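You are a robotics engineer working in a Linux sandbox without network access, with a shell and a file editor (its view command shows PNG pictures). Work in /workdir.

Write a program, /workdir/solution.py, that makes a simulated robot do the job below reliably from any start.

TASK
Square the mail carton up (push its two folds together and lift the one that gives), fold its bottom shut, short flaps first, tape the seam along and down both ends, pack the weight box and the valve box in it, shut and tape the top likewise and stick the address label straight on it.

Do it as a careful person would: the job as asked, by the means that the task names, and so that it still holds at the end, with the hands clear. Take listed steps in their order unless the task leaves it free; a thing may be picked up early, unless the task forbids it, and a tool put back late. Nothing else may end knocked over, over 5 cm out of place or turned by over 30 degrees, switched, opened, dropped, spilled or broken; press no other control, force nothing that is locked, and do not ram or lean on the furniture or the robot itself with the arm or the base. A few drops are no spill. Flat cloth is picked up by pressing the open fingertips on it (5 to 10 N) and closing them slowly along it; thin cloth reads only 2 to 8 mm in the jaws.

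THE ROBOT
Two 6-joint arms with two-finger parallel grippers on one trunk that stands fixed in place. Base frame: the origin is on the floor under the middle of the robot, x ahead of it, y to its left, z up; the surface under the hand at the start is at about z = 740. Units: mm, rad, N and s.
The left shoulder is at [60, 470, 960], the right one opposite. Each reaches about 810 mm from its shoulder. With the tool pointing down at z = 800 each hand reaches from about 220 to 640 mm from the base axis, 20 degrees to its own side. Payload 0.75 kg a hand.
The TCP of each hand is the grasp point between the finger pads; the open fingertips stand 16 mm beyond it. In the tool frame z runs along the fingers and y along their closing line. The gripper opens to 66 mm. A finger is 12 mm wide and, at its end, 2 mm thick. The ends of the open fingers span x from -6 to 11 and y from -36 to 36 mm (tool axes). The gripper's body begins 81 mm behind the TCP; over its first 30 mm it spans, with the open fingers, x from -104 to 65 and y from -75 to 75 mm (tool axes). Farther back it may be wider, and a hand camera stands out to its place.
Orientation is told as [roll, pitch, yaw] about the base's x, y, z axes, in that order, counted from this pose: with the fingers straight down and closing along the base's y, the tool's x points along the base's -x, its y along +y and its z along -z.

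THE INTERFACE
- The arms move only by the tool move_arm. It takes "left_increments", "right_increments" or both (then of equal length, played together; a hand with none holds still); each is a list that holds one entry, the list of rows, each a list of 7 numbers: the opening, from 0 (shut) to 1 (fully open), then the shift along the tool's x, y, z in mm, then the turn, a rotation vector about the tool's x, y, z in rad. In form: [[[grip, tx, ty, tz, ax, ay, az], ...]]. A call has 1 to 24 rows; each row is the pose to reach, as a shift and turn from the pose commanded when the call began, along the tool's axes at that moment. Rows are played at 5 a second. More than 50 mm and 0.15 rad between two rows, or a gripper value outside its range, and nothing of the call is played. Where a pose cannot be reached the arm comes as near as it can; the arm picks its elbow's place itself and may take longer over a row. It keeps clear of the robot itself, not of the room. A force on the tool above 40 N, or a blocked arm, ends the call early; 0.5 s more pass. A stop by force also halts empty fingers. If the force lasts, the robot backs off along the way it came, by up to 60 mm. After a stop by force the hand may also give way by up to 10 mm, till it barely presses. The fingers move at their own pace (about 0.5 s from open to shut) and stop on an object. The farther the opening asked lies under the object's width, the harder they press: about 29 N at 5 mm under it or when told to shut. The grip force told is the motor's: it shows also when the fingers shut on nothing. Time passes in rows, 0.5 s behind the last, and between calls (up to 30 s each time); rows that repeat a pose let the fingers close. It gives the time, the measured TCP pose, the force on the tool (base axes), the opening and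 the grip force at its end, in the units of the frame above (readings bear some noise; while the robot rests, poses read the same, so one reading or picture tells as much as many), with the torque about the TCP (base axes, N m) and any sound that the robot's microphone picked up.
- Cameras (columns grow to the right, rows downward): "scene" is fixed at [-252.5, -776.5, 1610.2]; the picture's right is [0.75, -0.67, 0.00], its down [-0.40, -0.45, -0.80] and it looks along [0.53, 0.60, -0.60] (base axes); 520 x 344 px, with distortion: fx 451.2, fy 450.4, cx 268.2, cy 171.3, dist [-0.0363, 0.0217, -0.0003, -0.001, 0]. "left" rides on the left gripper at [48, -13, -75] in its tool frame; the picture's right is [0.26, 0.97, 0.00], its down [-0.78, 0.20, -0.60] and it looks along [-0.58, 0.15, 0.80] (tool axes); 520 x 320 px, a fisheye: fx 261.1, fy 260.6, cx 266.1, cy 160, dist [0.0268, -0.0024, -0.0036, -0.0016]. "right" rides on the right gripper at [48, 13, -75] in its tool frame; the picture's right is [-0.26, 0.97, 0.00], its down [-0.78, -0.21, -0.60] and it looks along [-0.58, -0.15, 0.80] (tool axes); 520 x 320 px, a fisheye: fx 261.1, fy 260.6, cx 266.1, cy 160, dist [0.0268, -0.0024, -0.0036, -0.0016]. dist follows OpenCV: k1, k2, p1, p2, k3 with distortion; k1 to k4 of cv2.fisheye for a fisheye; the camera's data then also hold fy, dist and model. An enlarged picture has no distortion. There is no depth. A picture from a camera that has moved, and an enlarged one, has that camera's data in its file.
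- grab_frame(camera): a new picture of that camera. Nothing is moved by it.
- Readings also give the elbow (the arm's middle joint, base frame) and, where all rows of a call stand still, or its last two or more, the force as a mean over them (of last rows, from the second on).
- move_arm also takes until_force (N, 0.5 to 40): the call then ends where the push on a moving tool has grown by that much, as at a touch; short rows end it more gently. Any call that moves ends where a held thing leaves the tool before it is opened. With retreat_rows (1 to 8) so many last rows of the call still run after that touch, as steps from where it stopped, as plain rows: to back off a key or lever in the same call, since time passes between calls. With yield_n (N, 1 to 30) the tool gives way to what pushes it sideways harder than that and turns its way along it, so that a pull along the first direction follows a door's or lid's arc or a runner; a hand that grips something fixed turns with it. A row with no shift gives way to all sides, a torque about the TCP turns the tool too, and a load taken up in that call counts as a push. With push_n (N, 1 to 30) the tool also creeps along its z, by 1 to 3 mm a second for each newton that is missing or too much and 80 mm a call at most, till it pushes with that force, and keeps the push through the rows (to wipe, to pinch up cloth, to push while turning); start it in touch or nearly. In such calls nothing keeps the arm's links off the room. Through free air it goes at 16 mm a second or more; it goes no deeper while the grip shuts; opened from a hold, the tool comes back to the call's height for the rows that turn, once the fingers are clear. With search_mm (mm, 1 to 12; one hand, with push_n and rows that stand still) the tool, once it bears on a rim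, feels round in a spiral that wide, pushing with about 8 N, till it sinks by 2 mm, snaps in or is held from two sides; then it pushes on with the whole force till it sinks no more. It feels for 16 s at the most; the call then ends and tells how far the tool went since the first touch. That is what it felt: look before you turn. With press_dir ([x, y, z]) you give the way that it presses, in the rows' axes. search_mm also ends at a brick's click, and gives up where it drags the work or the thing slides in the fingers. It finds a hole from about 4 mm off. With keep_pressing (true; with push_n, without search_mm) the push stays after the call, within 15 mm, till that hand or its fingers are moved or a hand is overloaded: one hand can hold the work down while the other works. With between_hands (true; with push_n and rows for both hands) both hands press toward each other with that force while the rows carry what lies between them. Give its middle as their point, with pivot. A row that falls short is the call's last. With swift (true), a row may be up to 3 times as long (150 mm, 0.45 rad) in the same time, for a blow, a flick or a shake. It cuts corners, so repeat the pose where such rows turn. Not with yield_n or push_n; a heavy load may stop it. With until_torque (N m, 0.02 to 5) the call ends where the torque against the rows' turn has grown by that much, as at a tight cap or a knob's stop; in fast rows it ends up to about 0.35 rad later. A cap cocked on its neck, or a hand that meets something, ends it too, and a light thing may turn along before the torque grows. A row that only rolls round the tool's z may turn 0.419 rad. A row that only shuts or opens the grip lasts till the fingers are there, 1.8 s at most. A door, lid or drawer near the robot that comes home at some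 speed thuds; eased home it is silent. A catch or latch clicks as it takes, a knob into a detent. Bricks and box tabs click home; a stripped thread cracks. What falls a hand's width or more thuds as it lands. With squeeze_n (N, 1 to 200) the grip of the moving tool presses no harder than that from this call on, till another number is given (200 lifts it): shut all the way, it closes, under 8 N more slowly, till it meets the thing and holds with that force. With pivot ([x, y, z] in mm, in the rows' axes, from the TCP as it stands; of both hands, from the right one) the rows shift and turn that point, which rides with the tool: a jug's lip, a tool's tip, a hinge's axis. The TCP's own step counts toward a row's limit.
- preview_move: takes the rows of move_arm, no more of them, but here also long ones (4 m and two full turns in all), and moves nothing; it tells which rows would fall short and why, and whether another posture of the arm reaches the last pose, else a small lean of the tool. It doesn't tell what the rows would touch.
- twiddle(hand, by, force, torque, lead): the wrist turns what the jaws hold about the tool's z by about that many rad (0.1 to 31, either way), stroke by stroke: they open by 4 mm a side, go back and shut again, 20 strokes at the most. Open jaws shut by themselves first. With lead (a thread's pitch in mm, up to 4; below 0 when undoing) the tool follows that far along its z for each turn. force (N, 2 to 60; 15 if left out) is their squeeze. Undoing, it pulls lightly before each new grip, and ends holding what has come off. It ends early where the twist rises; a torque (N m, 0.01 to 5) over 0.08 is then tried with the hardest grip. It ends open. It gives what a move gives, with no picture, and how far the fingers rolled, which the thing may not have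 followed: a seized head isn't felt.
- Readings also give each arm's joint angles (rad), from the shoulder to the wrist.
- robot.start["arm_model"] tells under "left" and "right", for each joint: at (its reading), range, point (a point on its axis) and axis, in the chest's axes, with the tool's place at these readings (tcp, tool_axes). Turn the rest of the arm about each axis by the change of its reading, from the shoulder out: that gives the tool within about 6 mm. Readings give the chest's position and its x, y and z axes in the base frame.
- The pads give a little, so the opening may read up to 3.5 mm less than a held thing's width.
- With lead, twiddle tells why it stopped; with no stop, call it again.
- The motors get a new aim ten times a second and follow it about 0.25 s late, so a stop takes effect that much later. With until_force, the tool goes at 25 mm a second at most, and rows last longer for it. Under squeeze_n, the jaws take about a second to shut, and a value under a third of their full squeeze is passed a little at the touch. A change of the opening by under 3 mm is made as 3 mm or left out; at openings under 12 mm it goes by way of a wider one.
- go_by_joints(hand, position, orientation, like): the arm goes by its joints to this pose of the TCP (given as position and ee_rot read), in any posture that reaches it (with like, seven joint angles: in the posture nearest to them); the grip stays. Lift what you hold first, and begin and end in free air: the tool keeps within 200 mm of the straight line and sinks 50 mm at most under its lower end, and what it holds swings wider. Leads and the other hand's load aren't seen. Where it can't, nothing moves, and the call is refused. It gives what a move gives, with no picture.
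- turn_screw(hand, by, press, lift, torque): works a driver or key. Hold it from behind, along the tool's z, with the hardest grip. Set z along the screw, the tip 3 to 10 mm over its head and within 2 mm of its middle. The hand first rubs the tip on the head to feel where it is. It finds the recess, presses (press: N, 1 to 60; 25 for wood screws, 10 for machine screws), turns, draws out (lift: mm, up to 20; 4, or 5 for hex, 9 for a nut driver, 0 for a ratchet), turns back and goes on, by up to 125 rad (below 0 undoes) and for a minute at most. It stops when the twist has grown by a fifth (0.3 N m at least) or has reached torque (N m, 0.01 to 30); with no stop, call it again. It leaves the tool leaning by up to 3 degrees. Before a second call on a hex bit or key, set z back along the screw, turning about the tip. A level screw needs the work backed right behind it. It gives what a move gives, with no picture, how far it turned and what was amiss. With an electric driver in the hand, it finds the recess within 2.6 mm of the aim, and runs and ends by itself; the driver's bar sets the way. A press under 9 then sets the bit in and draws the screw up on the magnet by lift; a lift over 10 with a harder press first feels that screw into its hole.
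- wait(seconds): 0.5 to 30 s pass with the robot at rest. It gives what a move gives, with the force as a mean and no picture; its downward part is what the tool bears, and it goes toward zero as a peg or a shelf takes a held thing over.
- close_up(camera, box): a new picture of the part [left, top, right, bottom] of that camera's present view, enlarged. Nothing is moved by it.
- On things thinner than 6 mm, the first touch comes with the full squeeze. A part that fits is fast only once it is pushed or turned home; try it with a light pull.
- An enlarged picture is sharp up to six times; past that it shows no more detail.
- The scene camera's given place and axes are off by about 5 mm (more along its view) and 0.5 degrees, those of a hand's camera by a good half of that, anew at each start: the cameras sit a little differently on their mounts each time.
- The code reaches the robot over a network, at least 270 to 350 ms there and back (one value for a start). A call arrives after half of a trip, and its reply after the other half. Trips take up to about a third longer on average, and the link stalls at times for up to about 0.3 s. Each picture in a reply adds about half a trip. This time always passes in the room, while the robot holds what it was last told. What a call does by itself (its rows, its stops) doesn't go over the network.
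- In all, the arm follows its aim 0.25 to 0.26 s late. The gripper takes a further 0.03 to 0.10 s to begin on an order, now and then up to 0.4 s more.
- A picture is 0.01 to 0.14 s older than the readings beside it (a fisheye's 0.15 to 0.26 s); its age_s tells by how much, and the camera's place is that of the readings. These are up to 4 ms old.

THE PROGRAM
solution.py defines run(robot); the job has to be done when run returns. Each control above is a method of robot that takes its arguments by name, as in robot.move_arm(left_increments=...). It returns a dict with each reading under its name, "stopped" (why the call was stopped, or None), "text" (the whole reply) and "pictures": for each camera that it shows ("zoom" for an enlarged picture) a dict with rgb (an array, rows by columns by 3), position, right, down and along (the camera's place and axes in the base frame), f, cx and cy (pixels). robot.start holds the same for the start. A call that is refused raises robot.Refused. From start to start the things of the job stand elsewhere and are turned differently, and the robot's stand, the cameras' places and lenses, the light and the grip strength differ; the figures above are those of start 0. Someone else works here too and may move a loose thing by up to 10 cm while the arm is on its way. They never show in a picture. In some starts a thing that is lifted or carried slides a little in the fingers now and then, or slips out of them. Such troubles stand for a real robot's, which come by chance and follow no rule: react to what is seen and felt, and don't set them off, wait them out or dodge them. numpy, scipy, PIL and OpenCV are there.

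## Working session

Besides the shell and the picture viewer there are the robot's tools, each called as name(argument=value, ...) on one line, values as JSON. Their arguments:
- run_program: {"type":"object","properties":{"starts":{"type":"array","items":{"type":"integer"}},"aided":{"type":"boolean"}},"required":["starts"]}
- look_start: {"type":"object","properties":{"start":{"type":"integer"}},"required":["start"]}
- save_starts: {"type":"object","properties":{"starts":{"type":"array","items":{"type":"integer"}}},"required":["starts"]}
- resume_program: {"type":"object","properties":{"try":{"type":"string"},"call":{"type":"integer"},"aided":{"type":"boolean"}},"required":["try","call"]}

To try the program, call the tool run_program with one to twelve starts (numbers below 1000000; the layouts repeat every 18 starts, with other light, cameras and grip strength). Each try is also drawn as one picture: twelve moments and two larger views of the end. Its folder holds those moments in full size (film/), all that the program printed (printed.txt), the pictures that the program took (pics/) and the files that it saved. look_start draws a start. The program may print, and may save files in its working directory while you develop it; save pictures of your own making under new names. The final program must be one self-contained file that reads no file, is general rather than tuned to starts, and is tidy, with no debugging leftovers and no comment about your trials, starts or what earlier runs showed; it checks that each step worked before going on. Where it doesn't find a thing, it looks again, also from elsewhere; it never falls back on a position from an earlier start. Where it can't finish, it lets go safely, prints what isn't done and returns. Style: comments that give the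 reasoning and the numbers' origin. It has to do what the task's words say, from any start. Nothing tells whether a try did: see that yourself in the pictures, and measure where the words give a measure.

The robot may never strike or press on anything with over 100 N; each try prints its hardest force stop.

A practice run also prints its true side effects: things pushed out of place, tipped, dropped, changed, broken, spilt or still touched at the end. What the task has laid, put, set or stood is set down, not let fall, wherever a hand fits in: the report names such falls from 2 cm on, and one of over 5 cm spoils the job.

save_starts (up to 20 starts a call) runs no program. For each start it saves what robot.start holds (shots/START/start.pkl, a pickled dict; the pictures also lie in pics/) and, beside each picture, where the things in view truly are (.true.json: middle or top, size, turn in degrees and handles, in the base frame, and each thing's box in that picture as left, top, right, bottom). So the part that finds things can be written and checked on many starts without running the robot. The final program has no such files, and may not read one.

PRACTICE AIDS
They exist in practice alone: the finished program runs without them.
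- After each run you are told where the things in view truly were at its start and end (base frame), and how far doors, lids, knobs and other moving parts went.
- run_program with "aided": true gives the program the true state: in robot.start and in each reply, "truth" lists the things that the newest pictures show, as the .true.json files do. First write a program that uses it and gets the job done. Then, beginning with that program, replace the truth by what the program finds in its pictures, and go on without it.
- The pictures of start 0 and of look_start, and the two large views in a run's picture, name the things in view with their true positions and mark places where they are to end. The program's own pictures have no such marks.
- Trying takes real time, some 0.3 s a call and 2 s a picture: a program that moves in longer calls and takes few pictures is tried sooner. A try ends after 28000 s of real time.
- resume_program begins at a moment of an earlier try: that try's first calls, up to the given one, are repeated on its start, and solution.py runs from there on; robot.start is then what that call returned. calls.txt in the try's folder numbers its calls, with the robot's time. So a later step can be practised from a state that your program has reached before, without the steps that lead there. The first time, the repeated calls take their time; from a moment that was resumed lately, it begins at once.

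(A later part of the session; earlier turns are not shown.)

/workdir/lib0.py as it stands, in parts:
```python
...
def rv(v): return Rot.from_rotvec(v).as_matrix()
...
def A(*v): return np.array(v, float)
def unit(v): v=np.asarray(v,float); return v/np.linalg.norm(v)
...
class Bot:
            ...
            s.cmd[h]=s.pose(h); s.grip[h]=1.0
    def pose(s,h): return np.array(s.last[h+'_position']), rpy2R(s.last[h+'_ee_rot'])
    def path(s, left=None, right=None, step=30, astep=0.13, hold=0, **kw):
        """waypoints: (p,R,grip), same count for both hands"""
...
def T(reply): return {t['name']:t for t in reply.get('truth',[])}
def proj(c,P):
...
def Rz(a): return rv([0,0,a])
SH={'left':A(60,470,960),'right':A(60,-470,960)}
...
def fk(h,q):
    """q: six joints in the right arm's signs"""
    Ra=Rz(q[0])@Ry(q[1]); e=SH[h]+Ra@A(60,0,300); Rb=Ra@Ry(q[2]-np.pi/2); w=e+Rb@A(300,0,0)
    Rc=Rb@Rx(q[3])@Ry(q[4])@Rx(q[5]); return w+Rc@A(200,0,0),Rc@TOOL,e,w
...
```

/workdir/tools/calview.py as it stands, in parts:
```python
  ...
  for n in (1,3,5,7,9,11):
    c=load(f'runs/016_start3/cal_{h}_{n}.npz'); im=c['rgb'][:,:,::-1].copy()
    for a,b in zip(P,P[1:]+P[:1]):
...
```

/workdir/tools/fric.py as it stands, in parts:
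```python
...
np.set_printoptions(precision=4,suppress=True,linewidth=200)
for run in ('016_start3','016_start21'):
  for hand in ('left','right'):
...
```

View /workdir/pics/m.png

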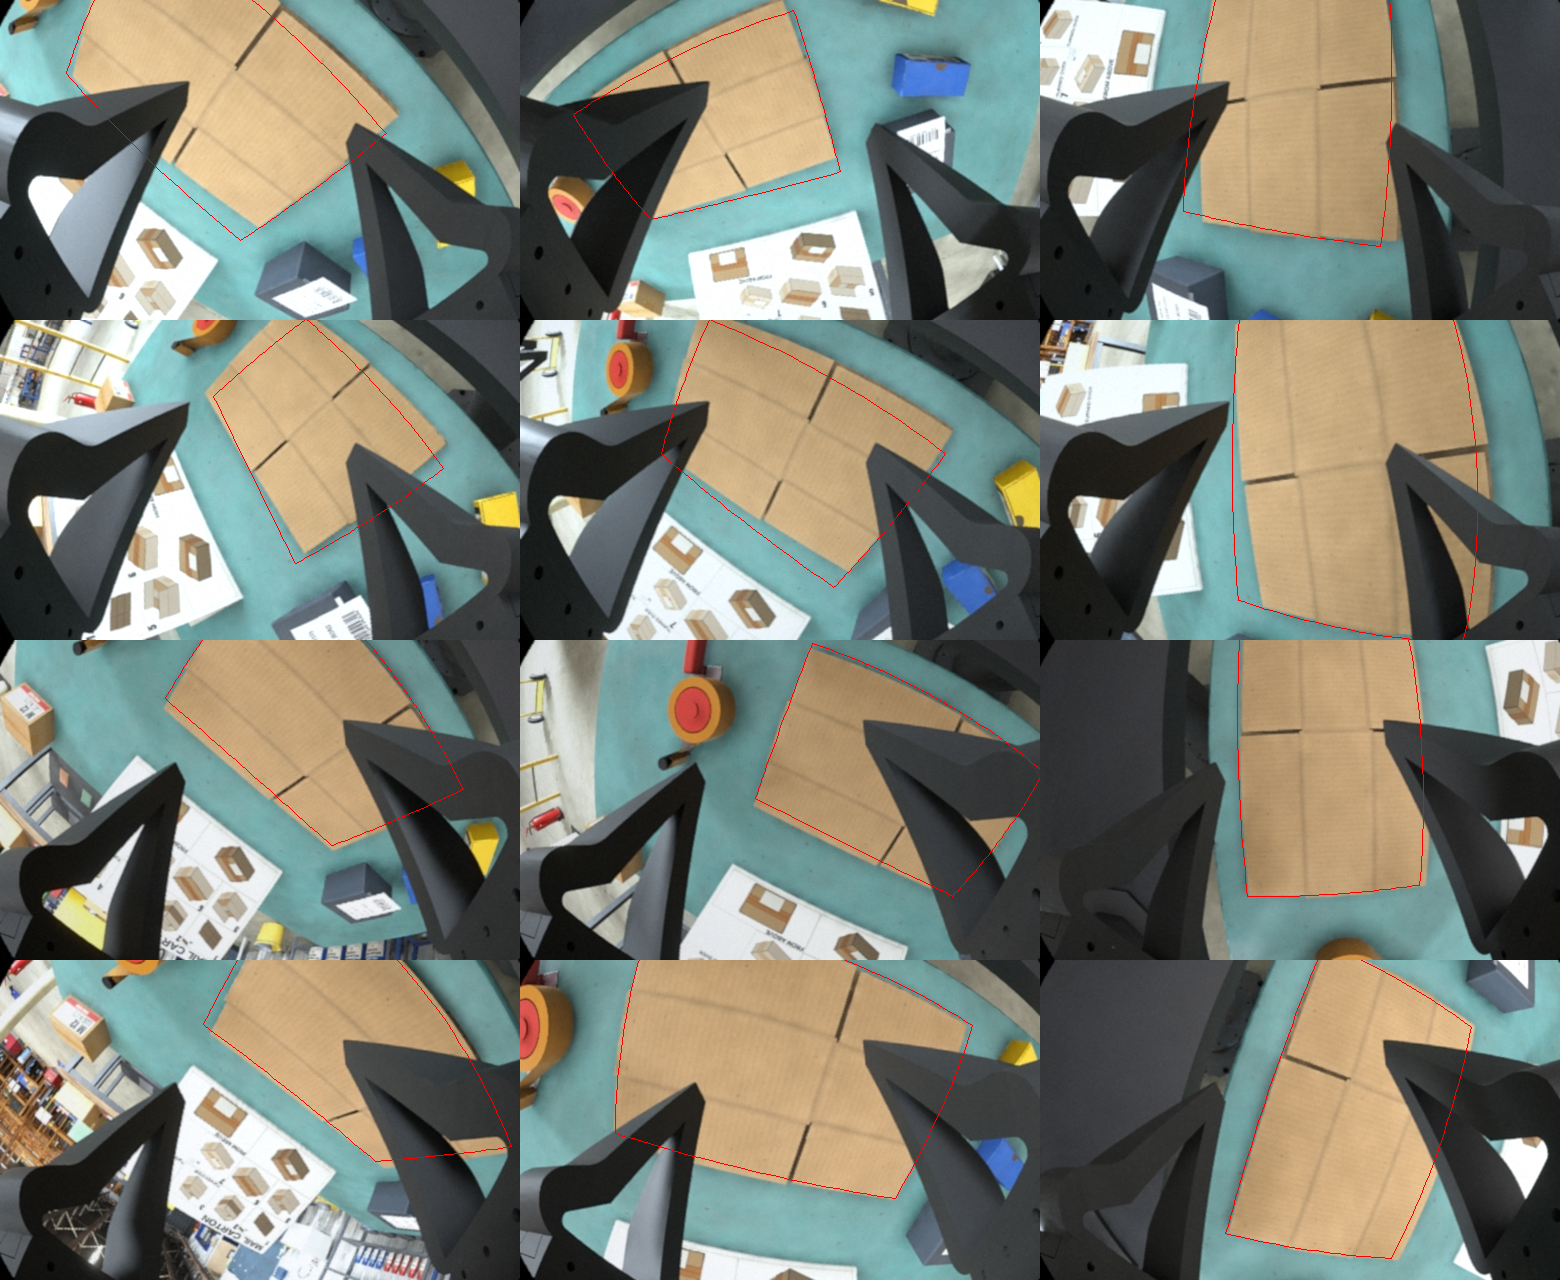

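```bash
cd /workdir && cat > tools/calfit.py <<'E'
import sys,numpy as np,cv2,pickle
from scipy.optimize import least_squares
from scipy.ndimage import map_coordinates
sys.path.insert(0,'/workdir')
from lib0 import *
def load(f):
    z=np.load(f,allow_pickle=True); return {k:(z[k].item() if z[k].ndim==0 else z[k]) for k in z.files}
def moved(c,x):
    R=rv(x[3:]); d=dict(c); d['position']=c['position']+x[:3]
    for k in ('right','down','along'): d[k]=R@c[k]
    return d
def segs(g):
    # g: x0,x1,yl,yr
    x0,x1,yl,yr=g
    return [((x0,yl-5,745),(x0,-160,750)),((x0,-170,752),(x0,yr+5,752)),((x1,yl-5,745),(x1,-160,750)),((x1,-170,752),(x1,yr+5,752)),((x0+5,yl,745),(x1-5,yl,745)),((x0+5,yr,752),(x1-5,yr,752))]
def fit(c,g=(254,526,5,-405)):
    im=c['rgb'].astype(float); s=im.sum(2)+1; ch=(im[...,0]-im[...,2])/s   # brown>0.1, teal<-0.1
    teal=((im[...,1]-im[...,0])/s>0.05).astype(float)
    x=np.zeros(6)
    for W in (25,12,5,3):
        cc=moved(c,x); P=[];U=[];N=[]
        for a,b in segs(g):
            L=np.linspace(a,b,20); uv=proj(cc,L); t=proj(cc,L+unit(np.subtract(b,a)))-uv; t/=np.linalg.norm(t,axis=1,keepdims=True); n=t[:,::-1]*[1,-1]
            o=proj(cc,L+(L-A(390,-200,745))*0.01)-uv; n*=np.sign((o*n).sum(1))[:,None]
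            for Lk,u,nk in zip(L,uv,n):
                ts=np.arange(-W-3,W+3.01,.5); pts=u+ts[:,None]*nk
                if pts[:,0].min()<0 or pts[:,0].max()>519 or pts[:,1].min()<0 or pts[:,1].max()>319: continue
                v=map_coordinates(ch,pts[:,::-1].T,order=1); tl=map_coordinates(teal,pts[:,::-1].T,order=1)
                k=[i for i in range(6,len(ts)-6) if v[i]>0.03>=v[i+1] and v[i-6]>0.1 and tl[i+6]>0.5]
                if len(k)!=1: continue
                i=k[0]; tt=ts[i]+.5*(v[i]-0.03)/(v[i]-v[i+1]); P.append(Lk);U.append(u+tt*nk);N.append(nk)
        P,U,N=map(np.array,(P,U,N))
        f=lambda x:np.r_[((proj(moved(c,x),P)-U)*N).sum(1),x[:3]/30,x[3:]/0.2]
        r=least_squares(f,x,loss='soft_l1',f_scale=1.0,x_scale=[1,1,1,.003,.003,.003]); x=r.x
    cov=np.linalg.inv(r.jac.T@r.jac)
    return x,len(P),np.sqrt(np.mean(r.fun[:-6]**2)),np.sqrt(np.diag(cov))*0.5,(P,U,N)
if __name__=='__main__':
  out={}
  for run in ('016_start3','016_start21'):
    for h in ('left','right'):
      print(run,h)
      for n in range(1,15):
        c=load(f'runs/{run}/cal_{h}_{n}.npz'); x,k,e,sd,obs=fit(c)
        R=c['R']; tcp=x[:3]+(rv(x[3:])-np.eye(3))@(c['p']-c['position'])
        print(n,k,'%.2f'%e,'q',np.round(c['q'],1),'dq',np.sign(c['q']-c['q0']).astype(int),'dTCP',tcp,'rot tool',np.degrees(R.T@x[3:]),'base',np.degrees(x[3:]),'sd',sd[:3].max().round(1))
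        out[run,h,n]=(x,obs,{k:v for k,v in c.items() if k!='rgb'})
  pickle.dump(out,open('cal.pkl','wb'))
E
python3 tools/calfit.py | cut -c1-170
```

```text
016_start3 left
1 73 0.67 q [-1.2  0.8  0.8 -0.1  1.3 -1.6] dq [-1  1 -1 -1 -1 -1] dTCP [ 7.3 -1.4 -2.1] rot tool [-0.3 -3.4  4.8] base [ 1.9 -4.2 -3.7] sd 1.7
2 91 0.67 q [-1.2  0.4  1.5 -0.4  0.3 -1.9] dq [-1 -1  1 -1 -1 -1] dTCP [ 0.8 -5.4 -3.4] rot tool [-1.3 -0.2  6.7] base [ 2.3 -4.6 -4.5] sd 1.6
3 86 0.63 q [-1.1  0.8  0.4 -0.   2.  -0.6] dq [ 1  1 -1  1  1  1] dTCP [12.8 -8.4  5.7] rot tool [-3.4  0.2  1.9] base [ 2.9 -1.7 -1.9] sd 9.3
4 83 0.66 q [-1.2  0.6  0.8  0.1  1.6 -0.4] dq [-1 -1  1  1 -1  1] dTCP [18.7 -8.6 14.8] rot tool [-2.2  0.9  3.4] base [ 2.6 -0.9 -3.1] sd 4.7
5 59 0.79 q [-1.2  0.4  1.6  0.1  0.3 -2.6] dq [ 1 -1  1 -1 -1 -1] dTCP [ 1.  -6.7  1.3] rot tool [-0.8 -0.8  6.7] base [ 2.9 -3.7 -4.8] sd 3.4
6 80 0.63 q [-1.1  0.4  1.2 -0.2  1.  -1.7] dq [ 1 -1 -1 -1  1  1] dTCP [14.5 -1.5  1.8] rot tool [-1.2 -1.8  5.1] base [ 2.5 -3.2 -3.8] sd 7.5
7 98 0.58 q [-0.7  0.3  1.4 -1.   0.9 -0.9] dq [ 1 -1  1 -1 -1  1] dTCP [ -3.4  -2.6 -13.4] rot tool [-3.1 -1.7  6. ] base [ 3.1 -4.9 -3.8] sd 3.1
8 88 0.72 q [-0.7  0.9  0.5 -0.9  1.8  0.3] dq [ 1  1 -1  1  1  1] dTCP [ -0.9 -12.7  -9.2] rot tool [-3.8  2.6  1.6] base [ 2.8 -3.5 -1.9] sd 1.9
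9 87 0.27 q [-1.1  0.7  0.8 -0.4  1.3 -1.2] dq [-1 -1  1  1 -1 -1] dTCP [12.6 -7.8 -1.5] rot tool [-3.  -1.9  3.6] base [ 2.9 -3.  -2.9] sd 1.3
10 101 0.62 q [-1.3  0.8  0.6  0.6  1.  -2.7] dq [-1  1 -1  1 -1 -1] dTCP [  4.  -10.5   4.1] rot tool [ 1.8 -1.4  5.7] base [ 3.6 -4.7 -1.8] sd 1.4
11 71 0.44 q [-1.2  0.8  1.2  0.3  0.4 -2.5] dq [ 1 -1  1 -1 -1  1] dTCP [ -9.5  -6.5 -10.5] rot tool [ 2.2 -1.4  8.6] base [ 3.2 -7.3 -4.1] sd 1.7
12 87 0.71 q [-0.9  0.2  1.7 -1.   1.   0.5] dq [ 1 -1  1 -1  1  1] dTCP [ -3.4  -2.4 -17.9] rot tool [-2.1  2.4  5.7] base [ 1.2 -4.7 -4.3] sd 2.6
13 89 0.65 q [-1.1  0.2  1.6 -0.5  0.7 -1.2] dq [-1  1 -1  1 -1 -1] dTCP [ 6.3 -5.  -0.7] rot tool [-2.4 -0.8  5.9] base [ 2.6 -3.8 -4.5] sd 1.9
14 96 0.55 q [-0.9  0.4  1.4 -0.7  1.1 -0.8] dq [ 1  1 -1 -1  1  1] dTCP [10.  -6.2 -3.2] rot tool [-4.1 -0.8  3.9] base [ 3.  -2.9 -3.9] sd 1.6
016_start3 right
1 71 0.57 q [ 0.9 -0.2  2.  -0.3  1.3  0. ] dq [-1 -1  1 -1 -1 -1] dTCP [ 3.7 -9.2 -5.7] rot tool [-1.8  0.4  0.8] base [ 0.9  1.6 -0.8] sd 2.7
2 74 0.70 q [ 0.2 -0.3  1.9  0.4  1.6  0.4] dq [-1 -1  1  1  1  1] dTCP [ 3.8 -8.2 -4.4] rot tool [-2.   1.5  0. ] base [2.3 1.  0.2] sd 3.1
3 84 0.64 q [ 0.7  0.1  1.5 -0.2  1.9  0.1] dq [ 1  1 -1 -1  1 -1] dTCP [-0.1 -9.2 -6.4] rot tool [-2.   0.4  0.1] base [ 1.4  1.2 -0.8] sd 2.8
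4 66 0.66 q [0.7 0.  1.9 0.2 1.2 1. ] dq [-1 -1  1  1 -1  1] dTCP [  5.9 -10.8  -0.7] rot tool [-0.4  2.1  0.5] base [ 1.1  1.8 -0.3] sd 1.9
5 81 0.63 q [ 0.4 -0.2  2.   0.5  1.1  1.6] dq [-1 -1  1  1 -1  1] dTCP [  3.4 -12.2  -2.6] rot tool [0.9 2.  0.8] base [1.8 1.5 0.1] sd 3.1
6 59 0.52 q [ 0.2  0.   1.6  0.4  1.6 -0. ] dq [-1  1 -1 -1  1 -1] dTCP [ 29.3 -23.  -24.3] rot tool [-6.2  3.2 -1. ] base [5.7 3.9 1.5] sd 4.7
7 69 0.72 q [ 1.2 -0.4  2.6 -0.8  1.   0.7] dq [ 1 -1  1 -1 -1  1] dTCP [7.9 2.7 1.2] rot tool [0.4 3.4 1.9] base [-1.2  1.4 -3.5] sd 2.0
8 88 0.53 q [ 0.4 -0.   2.1  0.8  1.   0.1] dq [-1  1 -1  1 -1 -1] dTCP [ 8.1 -5.2  2. ] rot tool [-2.3  1.7  0.8] base [2.3 1.8 0. ] sd 0.9
9 75 0.68 q [0.6 0.3 1.5 0.1 1.5 0. ] dq [ 1  1 -1 -1  1 -1] dTCP [-1.1 -0.5  0.9] rot tool [-1.5  0.5  0.9] base [ 0.7  1.2 -1.2] sd 1.5
10 76 0.55 q [ 1.2  0.3  1.6 -0.5  1.8  0.6] dq [ 1  1 -1 -1  1  1] dTCP [ 8.6 -5.6 -0. ] rot tool [-1.   2.4 -0.1] base [-0.3  1.9 -1.7] sd 2.4
11 89 0.60 q [ 0.7 -0.3  2.3  0.5  0.8  1.3] dq [-1 -1  1  1 -1  1] dTCP [ 7.3 -9.9 -0.7] rot tool [0.7 2.  1.2] base [ 1.2  2.2 -0.1] sd 1.2
12 64 0.41 q [0.8 0.1 1.9 0.1 1.1 0.9] dq [-1  1 -1 -1  1 -1] dTCP [ 9.2 -5.4  1. ] rot tool [0.1 2.5 1.3] base [ 0.1  2.6 -1.1] sd 1.3
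13 75 0.80 q [-0.1 -0.3  2.3  0.5  1.4 -0.1] dq [-1 -1  1  1  1 -1] dTCP [ 9.  -0.3  0.8] rot tool [-2.1  1.4  0.7] base [ 2.2  1.4 -0.2] sd 1.6
14 82 0.53 q [ 0.8  0.2  1.3 -0.1  1.8 -0.1] dq [ 1  1 -1 -1  1 -1] dTCP [-6.2 -9.  -5. ] rot tool [-1.1 -0.6  0.3] base [ 1.2  0.4 -0.4] sd 3.1
016_start21 left
1 96 0.64 q [-1.   0.6  1.  -0.6  1.5 -1.2] dq [-1  1 -1 -1  1 -1] dTCP [13.3 -1.5 -7.2] rot tool [-3.1 -2.4  3.3] base [ 2.3 -2.9 -3.5] sd 2.1
2 61 0.62 q [-0.8  0.7  0.9 -0.8  1.4  0.9] dq [ 1  1 -1 -1  1  1] dTCP [ -0.7 -21.1  -7.4] rot tool [-1.7  5.4  3.8] base [ 3.6 -4.1 -4. ] sd 3.2
3 70 0.45 q [-1.3  0.8  0.9  0.3  1.1 -0.4] dq [-1 -1 -1  1 -1 -1] dTCP [ 9.9 -5.8  6.9] rot tool [-2.  -0.7  5.8] base [ 2.5 -3.6 -4.4] sd 2.1
4 55 0.68 q [-1.2  0.7  1.2  0.1  0.7 -2.5] dq [ 1 -1  1 -1 -1 -1] dTCP [ 0.1 -4.6 -3.4] rot tool [ 0.6 -2.   6.8] base [ 3.3 -4.4 -4.4] sd 2.3
5 87 0.61 q [-1.2  0.7  0.9  0.   0.8 -1.7] dq [ 0  1 -1 -1 -1  1] dTCP [ 4.7 -4.3 -5.9] rot tool [-0.5 -2.   6.7] base [ 2.7 -5.3 -3.7] sd 1.2
6 94 0.55 q [-1.1  0.2  1.7 -0.2  0.8  0.2] dq [ 1 -1  1 -1 -1  1] dTCP [ 8.1 -9.7 -0.8] rot tool [-2.   1.7  6.6] base [ 2.7 -4.2 -5. ] sd 1.3
7 71 0.56 q [-1.3  0.4  1.5  0.4  0.8 -0.6] dq [-1  1 -1  1  1 -1] dTCP [17.4 -7.6 16.8] rot tool [0.3 0.4 6.3] base [ 2.7 -1.4 -5.5] sd 4.2
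8 100 0.66 q [-0.9  0.6  0.8 -0.4  1.7  0.3] dq [ 1  1 -1 -1  1  1] dTCP [  8.4 -10.7  -7.9] rot tool [-3.5  2.4  3. ] base [ 2.6 -3.4 -2.9] sd 2.0
9 87 0.68 q [-1.1  0.5  1.  -0.3  1.1 -2. ] dq [-1 -1  1  1 -1 -1] dTCP [  4.9   0.5 -10.8] rot tool [ 0.1 -3.   5.7] base [ 2.2 -5.  -3.4] sd 2.2
10 54 0.73 q [-1.2  0.6  1.   0.1  1.2 -1.1] dq [-1  1  1  1  1  1] dTCP [18.1 -0.4 -0.3] rot tool [-0.7 -1.8  6.1] base [ 1.7 -3.5 -5. ] sd 4.0
11 67 0.81 q [-1.2  0.6  1.4 -0.2  0.5 -1.8] dq [ 1 -1  1 -1 -1 -1] dTCP [ 3.7 -3.4  0.7] rot tool [-1.7 -0.7  6.2] base [ 2.4 -3.  -5.2] sd 2.0
12 75 0.81 q [-1.3  0.6  1.   0.   1.2 -0.6] dq [-1  1 -1  1  1  1] dTCP [13.5 -4.4 -0.2] rot tool [-2.5 -1.2  5.8] base [ 1.9 -4.  -4.7] sd 1.8
13 68 0.64 q [-0.9  0.4  1.1 -0.4  1.1 -1.9] dq [ 1 -1  1 -1 -1 -1] dTCP [-20.7  -3.8 -19.9] rot tool [ 2.5 -6.3  7.9] base [ 4.2 -8.9 -3.5] sd 11.0
14 80 0.62 q [-1.2  0.6  0.9 -0.1  1.  -1.2] dq [-1  1 -1  1 -1  1] dTCP [ 9.8 -2.2 -3.5] rot tool [-1.5 -1.7  6.1] base [ 2.1 -4.7 -3.9] sd 1.6
016_start21 right
1 74 0.64 q [ 0.8 -0.4  2.4 -0.1  0.3  2.1] dq [ 1 -1  1 -1 -1  1] dTCP [ -6.6 -13.6  -8.2] rot tool [-0.6  0.3  0.7] base [ 0.8 -0.2 -0.5] sd 2.9
2 88 0.79 q [0.4 0.4 1.5 0.3 1.6 0.2] dq [-1  1 -1  1  1 -1] dTCP [ 2.7 -9.5  5.1] rot tool [-2.2  2.  -0.3] base [ 1.9  2.4 -0.3] sd 1.9
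3 66 0.55 q [ 0.7  0.7  0.8 -0.1  2.   0.1] dq [ 1  1 -1 -1  1 -1] dTCP [-9.8 -4.9  8.5] rot tool [-0.9 -0.1  0.5] base [ 0.7  0.2 -0.8] sd 2.4
4 70 0.42 q [ 0.4 -0.2  2.4  1.3  0.6 -0. ] dq [-1 -1  1  1 -1 -1] dTCP [-2.  -9.4  2.6] rot tool [-2.4  1.9  0.6] base [3.  0.3 0.7] sd 1.3
5 79 0.47 q [ 0.5  0.1  1.6  0.3  1.6 -0.8] dq [-1  1 -1 -1  1 -1] dTCP [  1.1 -12.8   4.3] rot tool [-2.6 -0.8  0. ] base [1.6 2.2 0.1] sd 2.3
6 83 0.44 q [-0.  -0.1  2.   0.6  1.5 -1.4] dq [-1 -1  1  1 -1 -1] dTCP [-1.8 -5.7  4.1] rot tool [-1.5 -1.5  0.2] base [1.9 0.9 0.1] sd 1.7
7 99 0.65 q [ 1.  -0.3  2.5 -1.1  0.3 -2.7] dq [ 1 -1  1 -1 -1 -1] dTCP [  9.3 -11.7   2.6] rot tool [-0.3 -1.3  2.1] base [ 0.3  1.  -2.2] sd 1.0
8 89 0.62 q [ 0.6 -0.4  2.4  0.6  0.9  1.3] dq [-1 -1 -1  1  1  1] dTCP [ 0.2 -6.9  3.1] rot tool [0.6 2.  0.7] base [1.5 1.5 0.4] sd 1.2
9 59 0.84 q [ 0.9 -0.5  2.4 -0.3  0.8  0.8] dq [ 1 -1 -1 -1 -1 -1] dTCP [-0.8 -9.5 -0.6] rot tool [0.3 1.6 1.5] base [-0.1  1.7 -1.3] sd 2.4
10 82 0.57 q [0.1 0.1 1.8 0.8 1.2 0.6] dq [-1  1 -1  1  1 -1] dTCP [ -0.6 -10.6   4.5] rot tool [-1.4  2.7  0.5] base [2.9 1.  0.4] sd 2.6
11 103 0.59 q [ 0.6 -0.3  2.1  0.5  1.1  0.2] dq [ 1 -1  1 -1 -1 -1] dTCP [ 2.1 -9.1  4.7] rot tool [-1.7  2.1  1. ] base [1.3 2.5 0.2] sd 1.3
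12 79 0.66 q [ 0.9  0.2  1.5 -0.3  1.8 -0.1] dq [ 1  1 -1 -1  1 -1] dTCP [ -2.6 -14.3   2.7] rot tool [-1.8 -0.  -0.2] base [ 0.9  1.5 -0.6] sd 2.1
13 70 0.76 q [0.5 0.2 1.8 0.3 1.4 0.7] dq [-1 -1  1  1 -1  1] dTCP [-0.8 -7.3  4.2] rot tool [-1.   2.  -0.1] base [ 1.5  1.7 -0.2] sd 1.8
14 93 0.57 q [ 0.1 -0.1  1.9  0.7  1.5  0.2] dq [-1 -1  1  1  1 -1] dTCP [ -2.2 -10.6   2.6] rot tool [-2.2  1.7 -0.1] base [2.6 0.9 0.6] sd 2.2
```

```bash
cd /workdir && cat > tools/calmodel.py <<'E'
import sys,numpy as np,pickle
from scipy.optimize import least_squares
sys.path.insert(0,'/workdir')
from lib0 import *
out=pickle.load(open('cal.pkl','rb'))
def grav(h,q):
    # torque of a unit mass at tool middle + forearm, about each joint
    def U(q):
        p,R,e,w=fk(h,q); return 0.9*(w+R[:,2]*80)[2]+0.8*((e+w)/2)[2]+0.8*((e+SH[h])/2)[2]
    return -np.array([(U(q+1e-4*np.eye(6)[j])-U(q))/1e-4 for j in range(6)])*9.81e-3
def cam(h,c,x,use):
    q=c['q']; p0,R0_=fk(h,q)[:2]
    g=c.setdefault('g',grav(h,q))
    dq=x[:6]+x[18:24]*g+x[24:30]*np.sign(q-c['q0'])+x[30:36]*np.tanh(g*5)
    p1,R1=fk(h,q+dq)[:2]
    Rb=rv(x[6:9]); p1=SH[h]+Rb@(p1-SH[h])+x[9:12]; R1=Rb@R1
    D=R1@rv(x[12:15])@R0_.T
    d=dict(c); d['position']=p1+R1@(R0_.T@(c['position']-p0)+x[15:18])
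    for k in ('right','down','along'): d[k]=D@c[k]
    return d
if __name__=='__main__':
 for name,use in (('off',(1,0,0,0,0,0)),('off+cam',(1,0,1,0,0,0)),('off+cam+base',(1,1,1,0,0,0)),('off+cam+flex',(1,0,1,1,0,0)),('off+cam+flex+dir',(1,0,1,1,1,0)),('off+cam+flex+play',(1,0,1,1,0,1))):
  print(name)
  sig=np.r_[[.1*use[0]]*6,[.03*use[1]]*3,[5*use[1]]*3,[.01*use[2]]*3,[3*use[2]]*3,[.03*use[3]]*6,[.02*use[4]]*6,[.02*use[5]]*6]
  m=sig>0
  for h in ('left','right'):
    for run in ('016_start3','016_start21'):
        K=[k for k in out if k[:2]==(run,h)]
        def full(y): x=np.zeros(36); x[m]=y*sig[m]; return x
        def f(y):
            x=full(y); r=[y]
            for k in K:
                _,(P,U,N),c=out[k]; r.append(((proj(cam(h,c,x,use),P[::2])-U[::2])*N[::2]).sum(1))
            return np.concatenate(r)
        r=least_squares(f,np.zeros(m.sum()),loss='soft_l1'); x=full(r.x)
        print(' ',h[0],run[4:],'rms %.2f'%np.sqrt(np.mean(r.fun**2)),'off',np.degrees(x[:6]),*(['base',np.degrees(x[6:9]),x[9:12]] if use[1] else []),*(['cam',np.degrees(x[12:15]),x[15:18]] if use[2] else []),*(['flex',np.degrees(x[18:24])] if use[3] else []),*(['dir',np.degrees(x[24:30])] if use[4] else []),*(['play',np.degrees(x[30:36])] if use[5] else []))
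E
python3 tools/calmodel.py | cut -c1-230
```

```text
off
  l start3 rms 1.45 off [-1.1  1.2 -1.3  4.5  0.4  2.7]
  l start21 rms 2.05 off [-1.   1.3 -1.6  4.4  0.7  2.7]
  r start3 rms 1.71 off [-1.   1.3 -1.6  1.2  1.7 -0.2]
  r start21 rms 1.02 off [-0.8 -0.4 -0.1  1.1  1.6 -0.2]
off+cam
  l start3 rms 0.79 off [-1.3  0.3 -0.2  4.3  0.   2.2] cam [-0.2  0.2  0.1] [-6.3 -1.8  2.6]
  l start21 rms 0.88 off [-1.3  0.6 -0.5  4.2  0.   2.9] cam [0.1 0.3 0. ] [-8.7  3.3  1.7]
  r start3 rms 0.94 off [-0.9 -0.4 -0.1  1.1  1.5 -0.3] cam [-0.4  0.2  0. ] [-8.5 -1.1  3.5]
  r start21 rms 0.91 off [-0.9  0.3 -0.6  1.1  1.7 -0.4] cam [-0.5  0.3  0. ] [-0.4 -2.9 -3.7]
off+cam+base
  l start3 rms 0.73 off [-1.2 -0.1  0.1  4.3  0.1  2.4] base [ 0.6  0.9 -0.1] [ 4.8 -4.   8.5] cam [0.1 0.  0.1] [-3.7 -0.5  1.6]
  l start21 rms 0.79 off [-1.2 -0.2  0.3  4.3  0.   2.7] base [ 0.5  0.7 -0.1] [ 5.  -5.8  7.2] cam [0.1 0.1 0. ] [-6.7  3.2  0.9]
  r start3 rms 0.72 off [-0.3 -0.2  0.   1.2  1.6  0.1] base [ 0.6  0.5 -0. ] [ 8.7 -5.4  0.3] cam [-0.2 -0.2 -0.1] [-4.1  0.9  2.6]
  r start21 rms 0.69 off [-0.4  0.1 -0.2  1.1  1.7 -0.2] base [ 1.   0.3 -0. ] [ 6.  -6.4 -2.8] cam [-0.1  0.1  0. ] [ 1.6 -0.1 -3.2]
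off+cam+flex
  l start3 rms 0.78 off [-1.3  1.  -0.1  4.3  0.2  2.2] cam [-0.2  0.2  0.1] [-5.9 -1.8  0.9] flex [ 0.  -0.  -0.1 -0.4 -0.3  0. ]
  l start21 rms 0.86 off [-1.3  0.8 -0.8  4.3  0.   2.9] cam [0.1 0.3 0. ] [-8.5  3.2  2.1] flex [ 0.  -0.   0.1  0.   0.2  0. ]
  r start3 rms 0.83 off [-1.  -0.7  2.3  1.1  1.8 -0.3] cam [-0.3  0.4 -0. ] [-10.5   0.4   3.5] flex [-0.   0.  -0.6 -0.2  1.1  0. ]
  r start21 rms 0.85 off [-0.8  1.1 -0.6  1.1  1.8 -0.4] cam [-0.4  0.2  0.1] [ 0.5 -2.3 -4.3] flex [-0.  -0.1 -0.1 -0.2 -0.3  0. ]
off+cam+flex+dir
  l start3 rms 0.76 off [-1.3  1.   0.   4.3  0.2  2.3] cam [-0.2  0.1  0.1] [-5.4 -1.5  2. ] flex [-0.  -0.  -0.2 -0.2 -0.1  0. ] dir [-0.   0.   0.  -0.   0.  -0.1]
  l start21 rms 0.79 off [-1.2  0.9 -0.1  4.1  0.3  3.1] cam [-0.   0.2 -0. ] [-8.3  3.3  2.4] flex [ 0.  -0.  -0.1  0.2 -1.2  0. ] dir [-0.   0.  -0.  -0.  -0.2 -0.1]
  r start3 rms 0.79 off [-1.  -0.9  1.9  1.1  1.7 -0.3] cam [-0.4  0.5  0. ] [-11.3  -0.4   3.3] flex [-0.   0.  -0.5 -0.2  1.   0. ] dir [-0.  -0.2 -0.1 -0.  -0.  -0.1]
  r start21 rms 0.83 off [-0.9  0.8 -0.9  1.1  1.8 -0.5] cam [-0.4  0.3  0.1] [-0.2 -2.8 -4.3] flex [-0.  -0.   0.  -0.3 -0.3 -0. ] dir [-0.  -0.1 -0.  -0.1 -0.  -0.2]
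off+cam+flex+play
  l start3 rms 0.77 off [-1.3  0.9 -0.3  4.3  0.2  2.2] cam [-0.2  0.2  0.1] [-5.6 -1.9  1.1] flex [-0.  -0.  -0.1 -0.7  0.1 -0. ] play [ 0.   0.  -0.   0.2 -0.2  0. ]
  l start21 rms 0.85 off [-1.2  0.9 -0.9  4.2  0.1  3. ] cam [0.1 0.3 0. ] [-8.2  3.2  2.2] flex [ 0.  -0.   0.1  0.5  0.7 -0. ] play [ 0.   0.  -0.  -0.1 -0.3  0. ]
  r start3 rms 0.83 off [-1.  -0.7  2.1  1.1  1.8 -0.3] cam [-0.3  0.4 -0. ] [-10.5   0.5   3.5] flex [-0.   0.  -0.6  0.2  1.  -0. ] play [ 0.  -0.   0.1 -0.1  0.   0. ]
  r start21 rms 0.84 off [-0.9  1.1 -0.8  1.1  1.8 -0.4] cam [-0.4  0.2  0.1] [ 0.7 -2.2 -4.2] flex [ 0.  -0.1 -0.  -0.1  0.2  0. ] play [ 0.   0.  -0.  -0.  -0.2  0. ]
```

```bash
cd /workdir && cat > tools/calstart.py <<'E'
import sys,numpy as np,pickle,json
sys.path.insert(0,'/workdir'); sys.path.insert(0,'/workdir/tools')
from lib0 import *
import calfit
for s in range(18):
    st=pickle.load(open(f'shots/{s}/start.pkl','rb'))
    t={x['name']:x for x in json.load(open(f'shots/{s}/pics/000_scene.true.json'))['things']}
    if 'mail carton' not in t: continue
    c0=t['mail carton']; Rc=Rz(np.radians(c0['yaw']+90)); C=A(*c0['centre'][:2],0)
    o=f'{s:2d} '
    for h in ('left','right'):
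        c=dict(st['pictures'][h])
        for k in ('right','down','along'): c[k]=Rc.T@np.array(c[k])
        c['position']=Rc.T@(np.array(c['position'])-C)+A(390,-115,0)
        try:
            x,k,e,sd,obs=calfit.fit(c)
            o+=f"{h[0]} n{k} e{e:.1f} rot{np.degrees(Rc@x[3:])} d{Rc@x[:3]} sd{sd[:3].max():.0f} | "
        except Exception as ex: o+=h+' fail | '
    print(o, st['chest position'])
E
python3 tools/calstart.py | cut -c1-200
```

```text
 0 l n22 e1.0 rot[ 2.9  3.9 -1.4] d[  9.3 -17.7   3.4] sd14 | r n42 e0.7 rot[1.9 0.7 2.5] d[  4.5 -22.5   0.5] sd4 |  [-0.1, -0.0, 959.8]
 1 l n29 e0.7 rot[ 0.6 -3.1 -5.9] d[  0.1   8.6 -24.5] sd9 | r n67 e0.6 rot[-0.8  2.7  0.1] d[ 19.6 -12.6   2.7] sd4 |  [0.1, 0.1, 960.1]
 2 l n25 e0.8 rot[0.  0.3 2.6] d[  2.7 -19.9   3.5] sd15 | r n102 e0.4 rot[ 3.5  2.5 -0.9] d[ 3.1 -7.8 14.4] sd2 |  [0.1, 0.1, 959.9]
 3 l n9 e0.9 rot[ 2.4 -1.5 -4.7] d[-0.   2.3 -0.8] sd15 | r n97 e0.4 rot[ 0.7  3.4 -0.1] d[ 20.6 -11.9  10.8] sd2 |  [-0.0, -0.0, 960.0]
 5 l n10 e1.0 rot[ 2.2 -1.6 -5.7] d[-0.4  1.4 -0.6] sd15 | r n82 e0.4 rot[-0.7  1.8  3.4] d[13.8 -9.7  3.6] sd2 |  [-0.1, 0.1, 960.0]
 6 l n18 e0.4 rot[0.3 0.5 0.9] d[ 2.7 -8.8  4.6] sd14 | r n56 e0.7 rot[ 1.3 -2.3  0.4] d[ -6.1 -26.   -9. ] sd4 |  [0.0, -0.0, 960.0]
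 7 l n8 e0.6 rot[ 2.6 -0.9 -2.5] d[ 0.1  2.9 -0.9] sd15 | r n100 e0.3 rot[2.  4.  1.2] d[ 13.5 -14.7  16.4] sd2 |  [-0.1, 0.2, 960.0]
 8 l n33 e0.5 rot[-3.3  5.1  0.6] d[24.2  5.3  9.1] sd9 | r n69 e0.6 rot[ 1.7 -0.1 -1.5] d[  4.4 -11.5  -0.8] sd4 |  [-0.0, 0.1, 960.1]
 9 l n20 e0.4 rot[ 2.8  0.4 -0.8] d[  6.6 -15.5   8.3] sd15 | r n54 e0.5 rot[-0.2 -5.3 -4.9] d[-17.4  11.   -1.2] sd14 |  [0.2, -0.1, 959.8]
11 l n35 e0.6 rot[ 0.9  3.5 -1.4] d[22.7  5.6  6.3] sd10 | r n68 e0.7 rot[-1.   0.5 -1.9] d[  7.5 -10.4   2. ] sd3 |  [0.0, -0.0, 960.0]
13 l n32 e0.7 rot[ 4.1 -0.3  2.3] d[  0.2 -12.7   2.2] sd15 | r n54 e0.6 rot[-0.5  1.8 -4.1] d[16.1 -1.  -4.7] sd4 |  [-0.0, -0.1, 960.0]
14 l n32 e0.5 rot[ 0.7 -0.8  0. ] d[ 10.4  -3.2 -11.6] sd9 | r n98 e0.4 rot[1.9 1.5 2.3] d[13.6 -5.7  7.4] sd2 |  [0.1, -0.1, 959.9]
15 l n29 e0.4 rot[ 6.9 -2.2  4. ] d[ 13.5 -30.8   8.9] sd16 | r n97 e0.4 rot[ 0.2  3.9 -1.6] d[18.3 -8.2 11.7] sd2 |  [-0.0, -0.0, 960.1]
16 l n28 e0.5 rot[-0.8  1.   3.5] d[0.5 6.6 2.1] sd11 | r n76 e0.6 rot[2.3 2.3 2.2] d[  4.4 -12.5  11.3] sd2 |  [0.1, 0.2, 960.1]
17 l n48 e0.5 rot[-0.9  3.4  2.6] d[17.6  4.9  6.3] sd7 | r n69 e0.6 rot[ 3.8  2.1 -1.7] d[ 5.8 -5.9  3.1] sd2 |  [0.1, -0.0, 960.3]
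```

```bash
cd /workdir
cat > tools/fric.py <<'E'
import json,sys,numpy as np
sys.path.insert(0,'/workdir'); sys.path.insert(0,'/workdir/tools')
from lib0 import *
from calmodel import grav
np.set_printoptions(precision=4,suppress=True,linewidth=200)
for run in ('016_start3','016_start21'):
  for hand in ('left','right'):
    D=[json.loads(l) for l in open(f'runs/{run}/track.txt')]
    D=[d for d in D if d[0]==hand]
    E=[];S=[];G=[];prev=None
    for d in D:
        q=np.array(d[2]); c=np.array(d[3]); 
        if len(c)>1: v=c[-1]-c[-2]; tot=c[-1]-(prev if prev is not None else c[0])
        elif prev is not None: v=tot=c[-1]-prev
        prev=c[-1]
        E.append(q-c[-1]); S.append(tot); G.append(grav(hand,q))
    E=np.array(E);S=np.array(S);G=np.array(G)
    print(run,hand,len(E))
    for j in range(6):
        m=np.abs(S[:,j])>0.04; s=np.sign(S[m,j]); g=G[m,j]
        X=np.column_stack([np.ones(m.sum()),s]); c0=np.linalg.lstsq(X,E[m,j],rcond=None)[0]; r0=(E[m,j]-X@c0).std()
        X=np.column_stack([np.ones(m.sum()),s,g,s*np.abs(g)]); c=np.linalg.lstsq(X,E[m,j],rcond=None)[0]
        print(j,m.sum(),c0,'%.4f'%r0,'|',c,'%.4f'%(E[m,j]-X@c).std(),'g %.1f..%.1f'%(g.min(),g.max()))
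E
python3 tools/fric.py
```

```text
016_start3 left 45
0 21 [-0.0018 -0.0024] 0.0015 | [     -0.0018      -0.0024 1222698.5018 1222698.5018] 0.0015 g -0.0..0.0
1 32 [ 0.0162 -0.0209] 0.0078 | [-0.024  -0.0204  0.005  -0.0001] 0.0042 g 3.4..10.0
2 34 [-0.007  -0.0062] 0.0107 | [-0.0933  0.0398  0.0217 -0.0115] 0.0095 g 3.6..4.3
3 16 [ 0.0092 -0.0064] 0.0092 | [ 0.0087 -0.0137  0.0166  0.0436] 0.0072 g -0.3..0.5
4 28 [ 0.0036 -0.0031] 0.0051 | [ 0.0037 -0.0025 -0.0013 -0.003 ] 0.0051 g -0.1..0.5
5 31 [-0.0026 -0.005 ] 0.0089 | [-0.0026 -0.005   0.      0.    ] 0.0089 g -0.0..-0.0
016_start3 right 43
0 24 [-0.0044 -0.0025] 0.0034 | [       -0.0042        -0.0025 -33066352.609  -11266657.2367] 0.0033 g -0.0..0.0
1 23 [ 0.0009 -0.0134] 0.0042 | [-0.0031 -0.005   0.0013 -0.0021] 0.0031 g 1.9..6.7
2 27 [ 0.0039 -0.0101] 0.0032 | [-0.0191 -0.0014  0.0063 -0.0024] 0.0030 g 3.3..3.9
3 16 [ 0.0083 -0.0004] 0.0038 | [ 0.0078 -0.0012 -0.0056 -0.    ] 0.0036 g -0.3..0.4
4 25 [-0.0008 -0.0046] 0.0045 | [-0.0011 -0.0044 -0.0042 -0.0026] 0.0045 g -0.4..0.2
5 24 [-0.0086 -0.0039] 0.0054 | [-0.0086 -0.0039  0.      0.    ] 0.0054 g -0.0..-0.0
016_start21 left 46
0 20 [-0.0014 -0.0016] 0.0017 | [      -0.0014       -0.0015  9589131.2174 -9589121.2096] 0.0017 g -0.0..-0.0
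1 28 [ 0.0146 -0.0227] 0.0064 | [-0.017  -0.0252  0.0038  0.0001] 0.0044 g 3.4..10.0
2 34 [-0.0013 -0.0083] 0.0094 | [-0.0184 -0.0476  0.0042  0.0098] 0.0092 g 3.7..4.3
3 18 [ 0.0092 -0.0023] 0.0037 | [ 0.0095 -0.0039  0.0013  0.0107] 0.0035 g -0.2..0.5
4 32 [ 0.002  -0.0038] 0.0056 | [ 0.0006 -0.004   0.0055  0.0012] 0.0056 g -0.1..0.5
5 24 [-0.0022 -0.0038] 0.0040 | [-0.0022 -0.0038  0.      0.    ] 0.0040 g -0.0..-0.0
016_start21 right 47
0 27 [-0.0018 -0.0027] 0.0040 | [-0.0018 -0.0027  0.      0.    ] 0.0040 g -0.0..-0.0
1 28 [ 0.0029 -0.013 ] 0.0054 | [-0.0112 -0.0096  0.0033 -0.0014] 0.0031 g 2.0..8.8
2 33 [-0.0009 -0.0078] 0.0050 | [-0.0378  0.0142  0.0103 -0.0062] 0.0047 g 3.3..4.0
3 25 [ 0.0006 -0.0022] 0.0120 | [-0.0022 -0.0048 -0.043  -0.0142] 0.0100 g -0.4..0.2
4 30 [ 0.0015 -0.0027] 0.0047 | [ 0.0015 -0.0045 -0.0037  0.0084] 0.0044 g -0.3..0.5
5 31 [-0.003  -0.0041] 0.0129 | [-0.003  -0.0041  0.      0.    ] 0.0129 g -0.0..-0.0
```

```bash
cd /workdir && cat > tools/calmodel2.py <<'E'
import sys,numpy as np,pickle
from scipy.optimize import least_squares
sys.path.insert(0,'/workdir'); sys.path.insert(0,'/workdir/tools')
from lib0 import *
from calmodel import out,cam
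def cands(P,g):
    # P nominal boundary points -> candidate silhouette points (n,k,3)
    X=P[:,0]-390; Y=P[:,1]+115; o=[]
    side=np.abs(np.abs(X)-136)<1e-6
    zl=np.where(Y>-120,742,742+(-120-Y)/170*6); zu=np.where(Y>-50,752-(Y+50)/170*6,752)
    xl=np.where(side,np.sign(X)*np.where(Y>-120,g[0],g[1]),X); xu=np.where(side,np.sign(X)*np.where(Y>-50,g[1],g[0]),X)
    y=np.where(side,Y,np.where(Y>0,g[2],g[3]))
    for x,z in ((xl,zl-1.75),(xl,zl+1.75),(xu,zu-1.75),(xu,zu+1.75)): o.append(np.column_stack([x+390+g[4],y-115+g[5],z]))
    return np.stack(o,1)
G0=A(136,132,120,-290,0,0)
for name,use in (('off+cam',(1,0,1,0,0,0)),('off+cam+basepos',(1,1,1,0,0,0)),('off+cam+base',(1,2,1,0,0,0)),('off+cam+base+flex',(1,2,1,1,0,0))):
  sig=np.r_[[.1*use[0]]*6,[.02*(use[1]>1)]*3,[5*(use[1]>0)]*3,[.006*use[2]]*3,[3*use[2]]*3,[.01*use[3]]*6,[.02*use[4]]*6,[.02*use[5]]*6]
  m=sig>0; n=m.sum(); print(name)
  for run in ('016_start3','016_start21'):
    def full(y): x=np.zeros(36); x[m]=y*sig[m]; return x
    def f(y):
        g=G0+y[-6:]*A(2,2,2,2,.3,.3); r=[y]
        for i,h in enumerate(('left','right')):
            x=full(y[i*n:(i+1)*n])
            for k in out:
                if k[:2]!=(run,h): continue
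                _,(P,U,N),c=out[k]; P,U,N=P[::2],U[::2],N[::2]; C=cands(P,g)
                uv=proj(cam(h,c,x,use),C.reshape(-1,3)).reshape(len(P),4,2)
                r.append(((uv-U[:,None])*N[:,None]).sum(2).max(1))
        return np.concatenate(r)
    r=least_squares(f,np.zeros(2*n+6),loss='soft_l1',max_nfev=12)
    print(' ',run,'rms %.2f'%np.sqrt(np.mean(r.fun**2)),'geom',G0+r.x[-6:]*A(2,2,2,2,.3,.3))
    for i,h in enumerate(('left','right')):
        x=full(r.x[i*n:(i+1)*n])
        print('   ',h[0],'off',np.degrees(x[:6]),'base',np.degrees(x[6:9]),x[9:12],'cam',np.degrees(x[12:15]),x[15:18],'flex',np.degrees(x[18:24]*10))
        np.save(f'cal_{run[4:]}_{h}_{name}.npy',x)
E
time python3 tools/calmodel2.py | cut -c1-200; mkdir -p cal; mv cal_start*.npy cal/
```

```text
off+cam
  016_start3 rms 0.75 geom [ 136.9  133.2  120.2 -287.3   -3.5    0.1]
    l off [-1.5  0.2 -0.   4.3  0.1  2.3] base [0. 0. 0.] [0. 0. 0.] cam [ 0.1 -0.2  0. ] [-2.1 -0.5  1.4] flex [0. 0. 0. 0. 0. 0.]
    r off [-0.5 -0.2 -0.2  1.2  1.7 -0. ] base [0. 0. 0.] [0. 0. 0.] cam [-0.2 -0.2 -0. ] [-4.8  0.8  2.1] flex [0. 0. 0. 0. 0. 0.]
  016_start21 rms 1.00 geom [ 137.1  132.3  119.9 -289.7   -0.     0. ]
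    l off [-1.4  0.8 -0.9  4.5  0.3  2.8] base [0. 0. 0.] [0. 0. 0.] cam [-0.1 -0.1  0. ] [-2.2  1.1  0.3] flex [0. 0. 0. 0. 0. 0.]
    r off [-0.7 -0.6 -0.   1.1  1.7 -0.2] base [0. 0. 0.] [0. 0. 0.] cam [ 0.  0. -0.] [ 0.2 -0.  -0.6] flex [0. 0. 0. 0. 0. 0.]
off+cam+basepos
  016_start3 rms 0.63 geom [ 136.8  132.6  118.7 -288.1   -0.     0. ]
    l off [-1.2  0.1 -0.1  4.4  0.2  2.4] base [0. 0. 0.] [-1.2 -3.9 -1.3] cam [0. 0. 0.] [-4.  -0.7  0.5] flex [0. 0. 0. 0. 0. 0.]
    r off [-0.3 -0.  -0.1  1.2  1.6  0.1] base [0. 0. 0.] [ 5.6 -1.1  1.1] cam [-0.1 -0.2 -0. ] [-4.1  1.1  1.8] flex [0. 0. 0. 0. 0. 0.]
  016_start21 rms 0.98 geom [ 137.   132.3  119.9 -289.7   -0.     0. ]
    l off [-1.4  0.7 -0.7  4.5  0.3  2.8] base [0. 0. 0.] [ 0.8 -1.  -0.1] cam [-0.1 -0.1  0. ] [-2.1  1.1  0.2] flex [0. 0. 0. 0. 0. 0.]
    r off [-0.6 -0.6  0.   1.1  1.6 -0.2] base [0. 0. 0.] [ 0.9 -0.3  0.2] cam [ 0.  0. -0.] [ 0.2 -0.  -0.6] flex [0. 0. 0. 0. 0. 0.]
off+cam+base
  016_start3 rms 0.62 geom [ 136.9  132.8  119.  -287.8   -0.     0. ]
    l off [-1.1 -0.1 -0.   4.3  0.2  2.4] base [ 0.2 -0.2 -0. ] [-1.8 -3.8 -1.4] cam [0.1 0.1 0. ] [-4.2 -0.4  0.8] flex [0. 0. 0. 0. 0. 0.]
    r off [-0.3  0.3 -0.1  1.2  1.6  0.1] base [ 0.3 -0.4 -0. ] [ 4.7 -2.1 -0.7] cam [-0.1 -0.2 -0. ] [-4.3  1.6  1.6] flex [0. 0. 0. 0. 0. 0.]
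  016_start21 rms 0.97 geom [ 137.   132.3  119.9 -289.7   -0.     0. ]
    l off [-1.3  0.8 -0.7  4.6  0.3  2.8] base [-0.2  0.1 -0.1] [ 0.8 -0.9 -0. ] cam [-0.1 -0.1  0. ] [-2.   1.1  0.2] flex [0. 0. 0. 0. 0. 0.]
    r off [-0.6 -0.6  0.   1.1  1.6 -0.2] base [ 0.  -0.1 -0. ] [ 0.8 -0.3  0.1] cam [ 0.  0. -0.] [ 0.2  0.  -0.5] flex [0. 0. 0. 0. 0. 0.]
off+cam+base+flex
  016_start3 rms 0.61 geom [ 136.9  132.9  118.9 -288.    -0.     0. ]
    l off [-1.1  0.2  0.1  4.3  0.2  2.4] base [ 0.1 -0.2 -0. ] [-1.9 -3.8 -0.8] cam [0.1 0.  0. ] [-4.1 -0.1  1.3] flex [ 0.  -0.1 -0.3  1.5  0.   0. ]
    r off [-0.3 -0.   0.4  1.2  1.6  0.1] base [ 0.2 -0.3 -0. ] [ 4.3 -1.7 -1.2] cam [-0.1 -0.1 -0. ] [-4.9  1.6  1.4] flex [ 0.   0.1 -1.4 -0.8  2.   0. ]
  016_start21 rms 0.80 geom [ 137.3  132.4  119.9 -289.5   -0.     0. ]
    l off [-1.2  1.2 -0.8  4.3  0.3  2.8] base [-0.3  0.1 -0. ] [ 0.9 -1.2 -0. ] cam [-0.1 -0.2  0. ] [-2.7  1.5  0.2] flex [-0.  -0.4 -0.  -1.   0.5 -0. ]
    r off [-0.5 -0.  -0.2  1.1  1.6 -0.2] base [ 0.  -0.1 -0. ] [ 0.4 -0.8  0.6] cam [-0.  0. -0.] [ 0.5  0.2 -0.7] flex [-0.  -0.6 -0.1 -0.1  0.4 -0. ]
real	1m50.557s
user	1m57.306s
sys	0m0.106s
```

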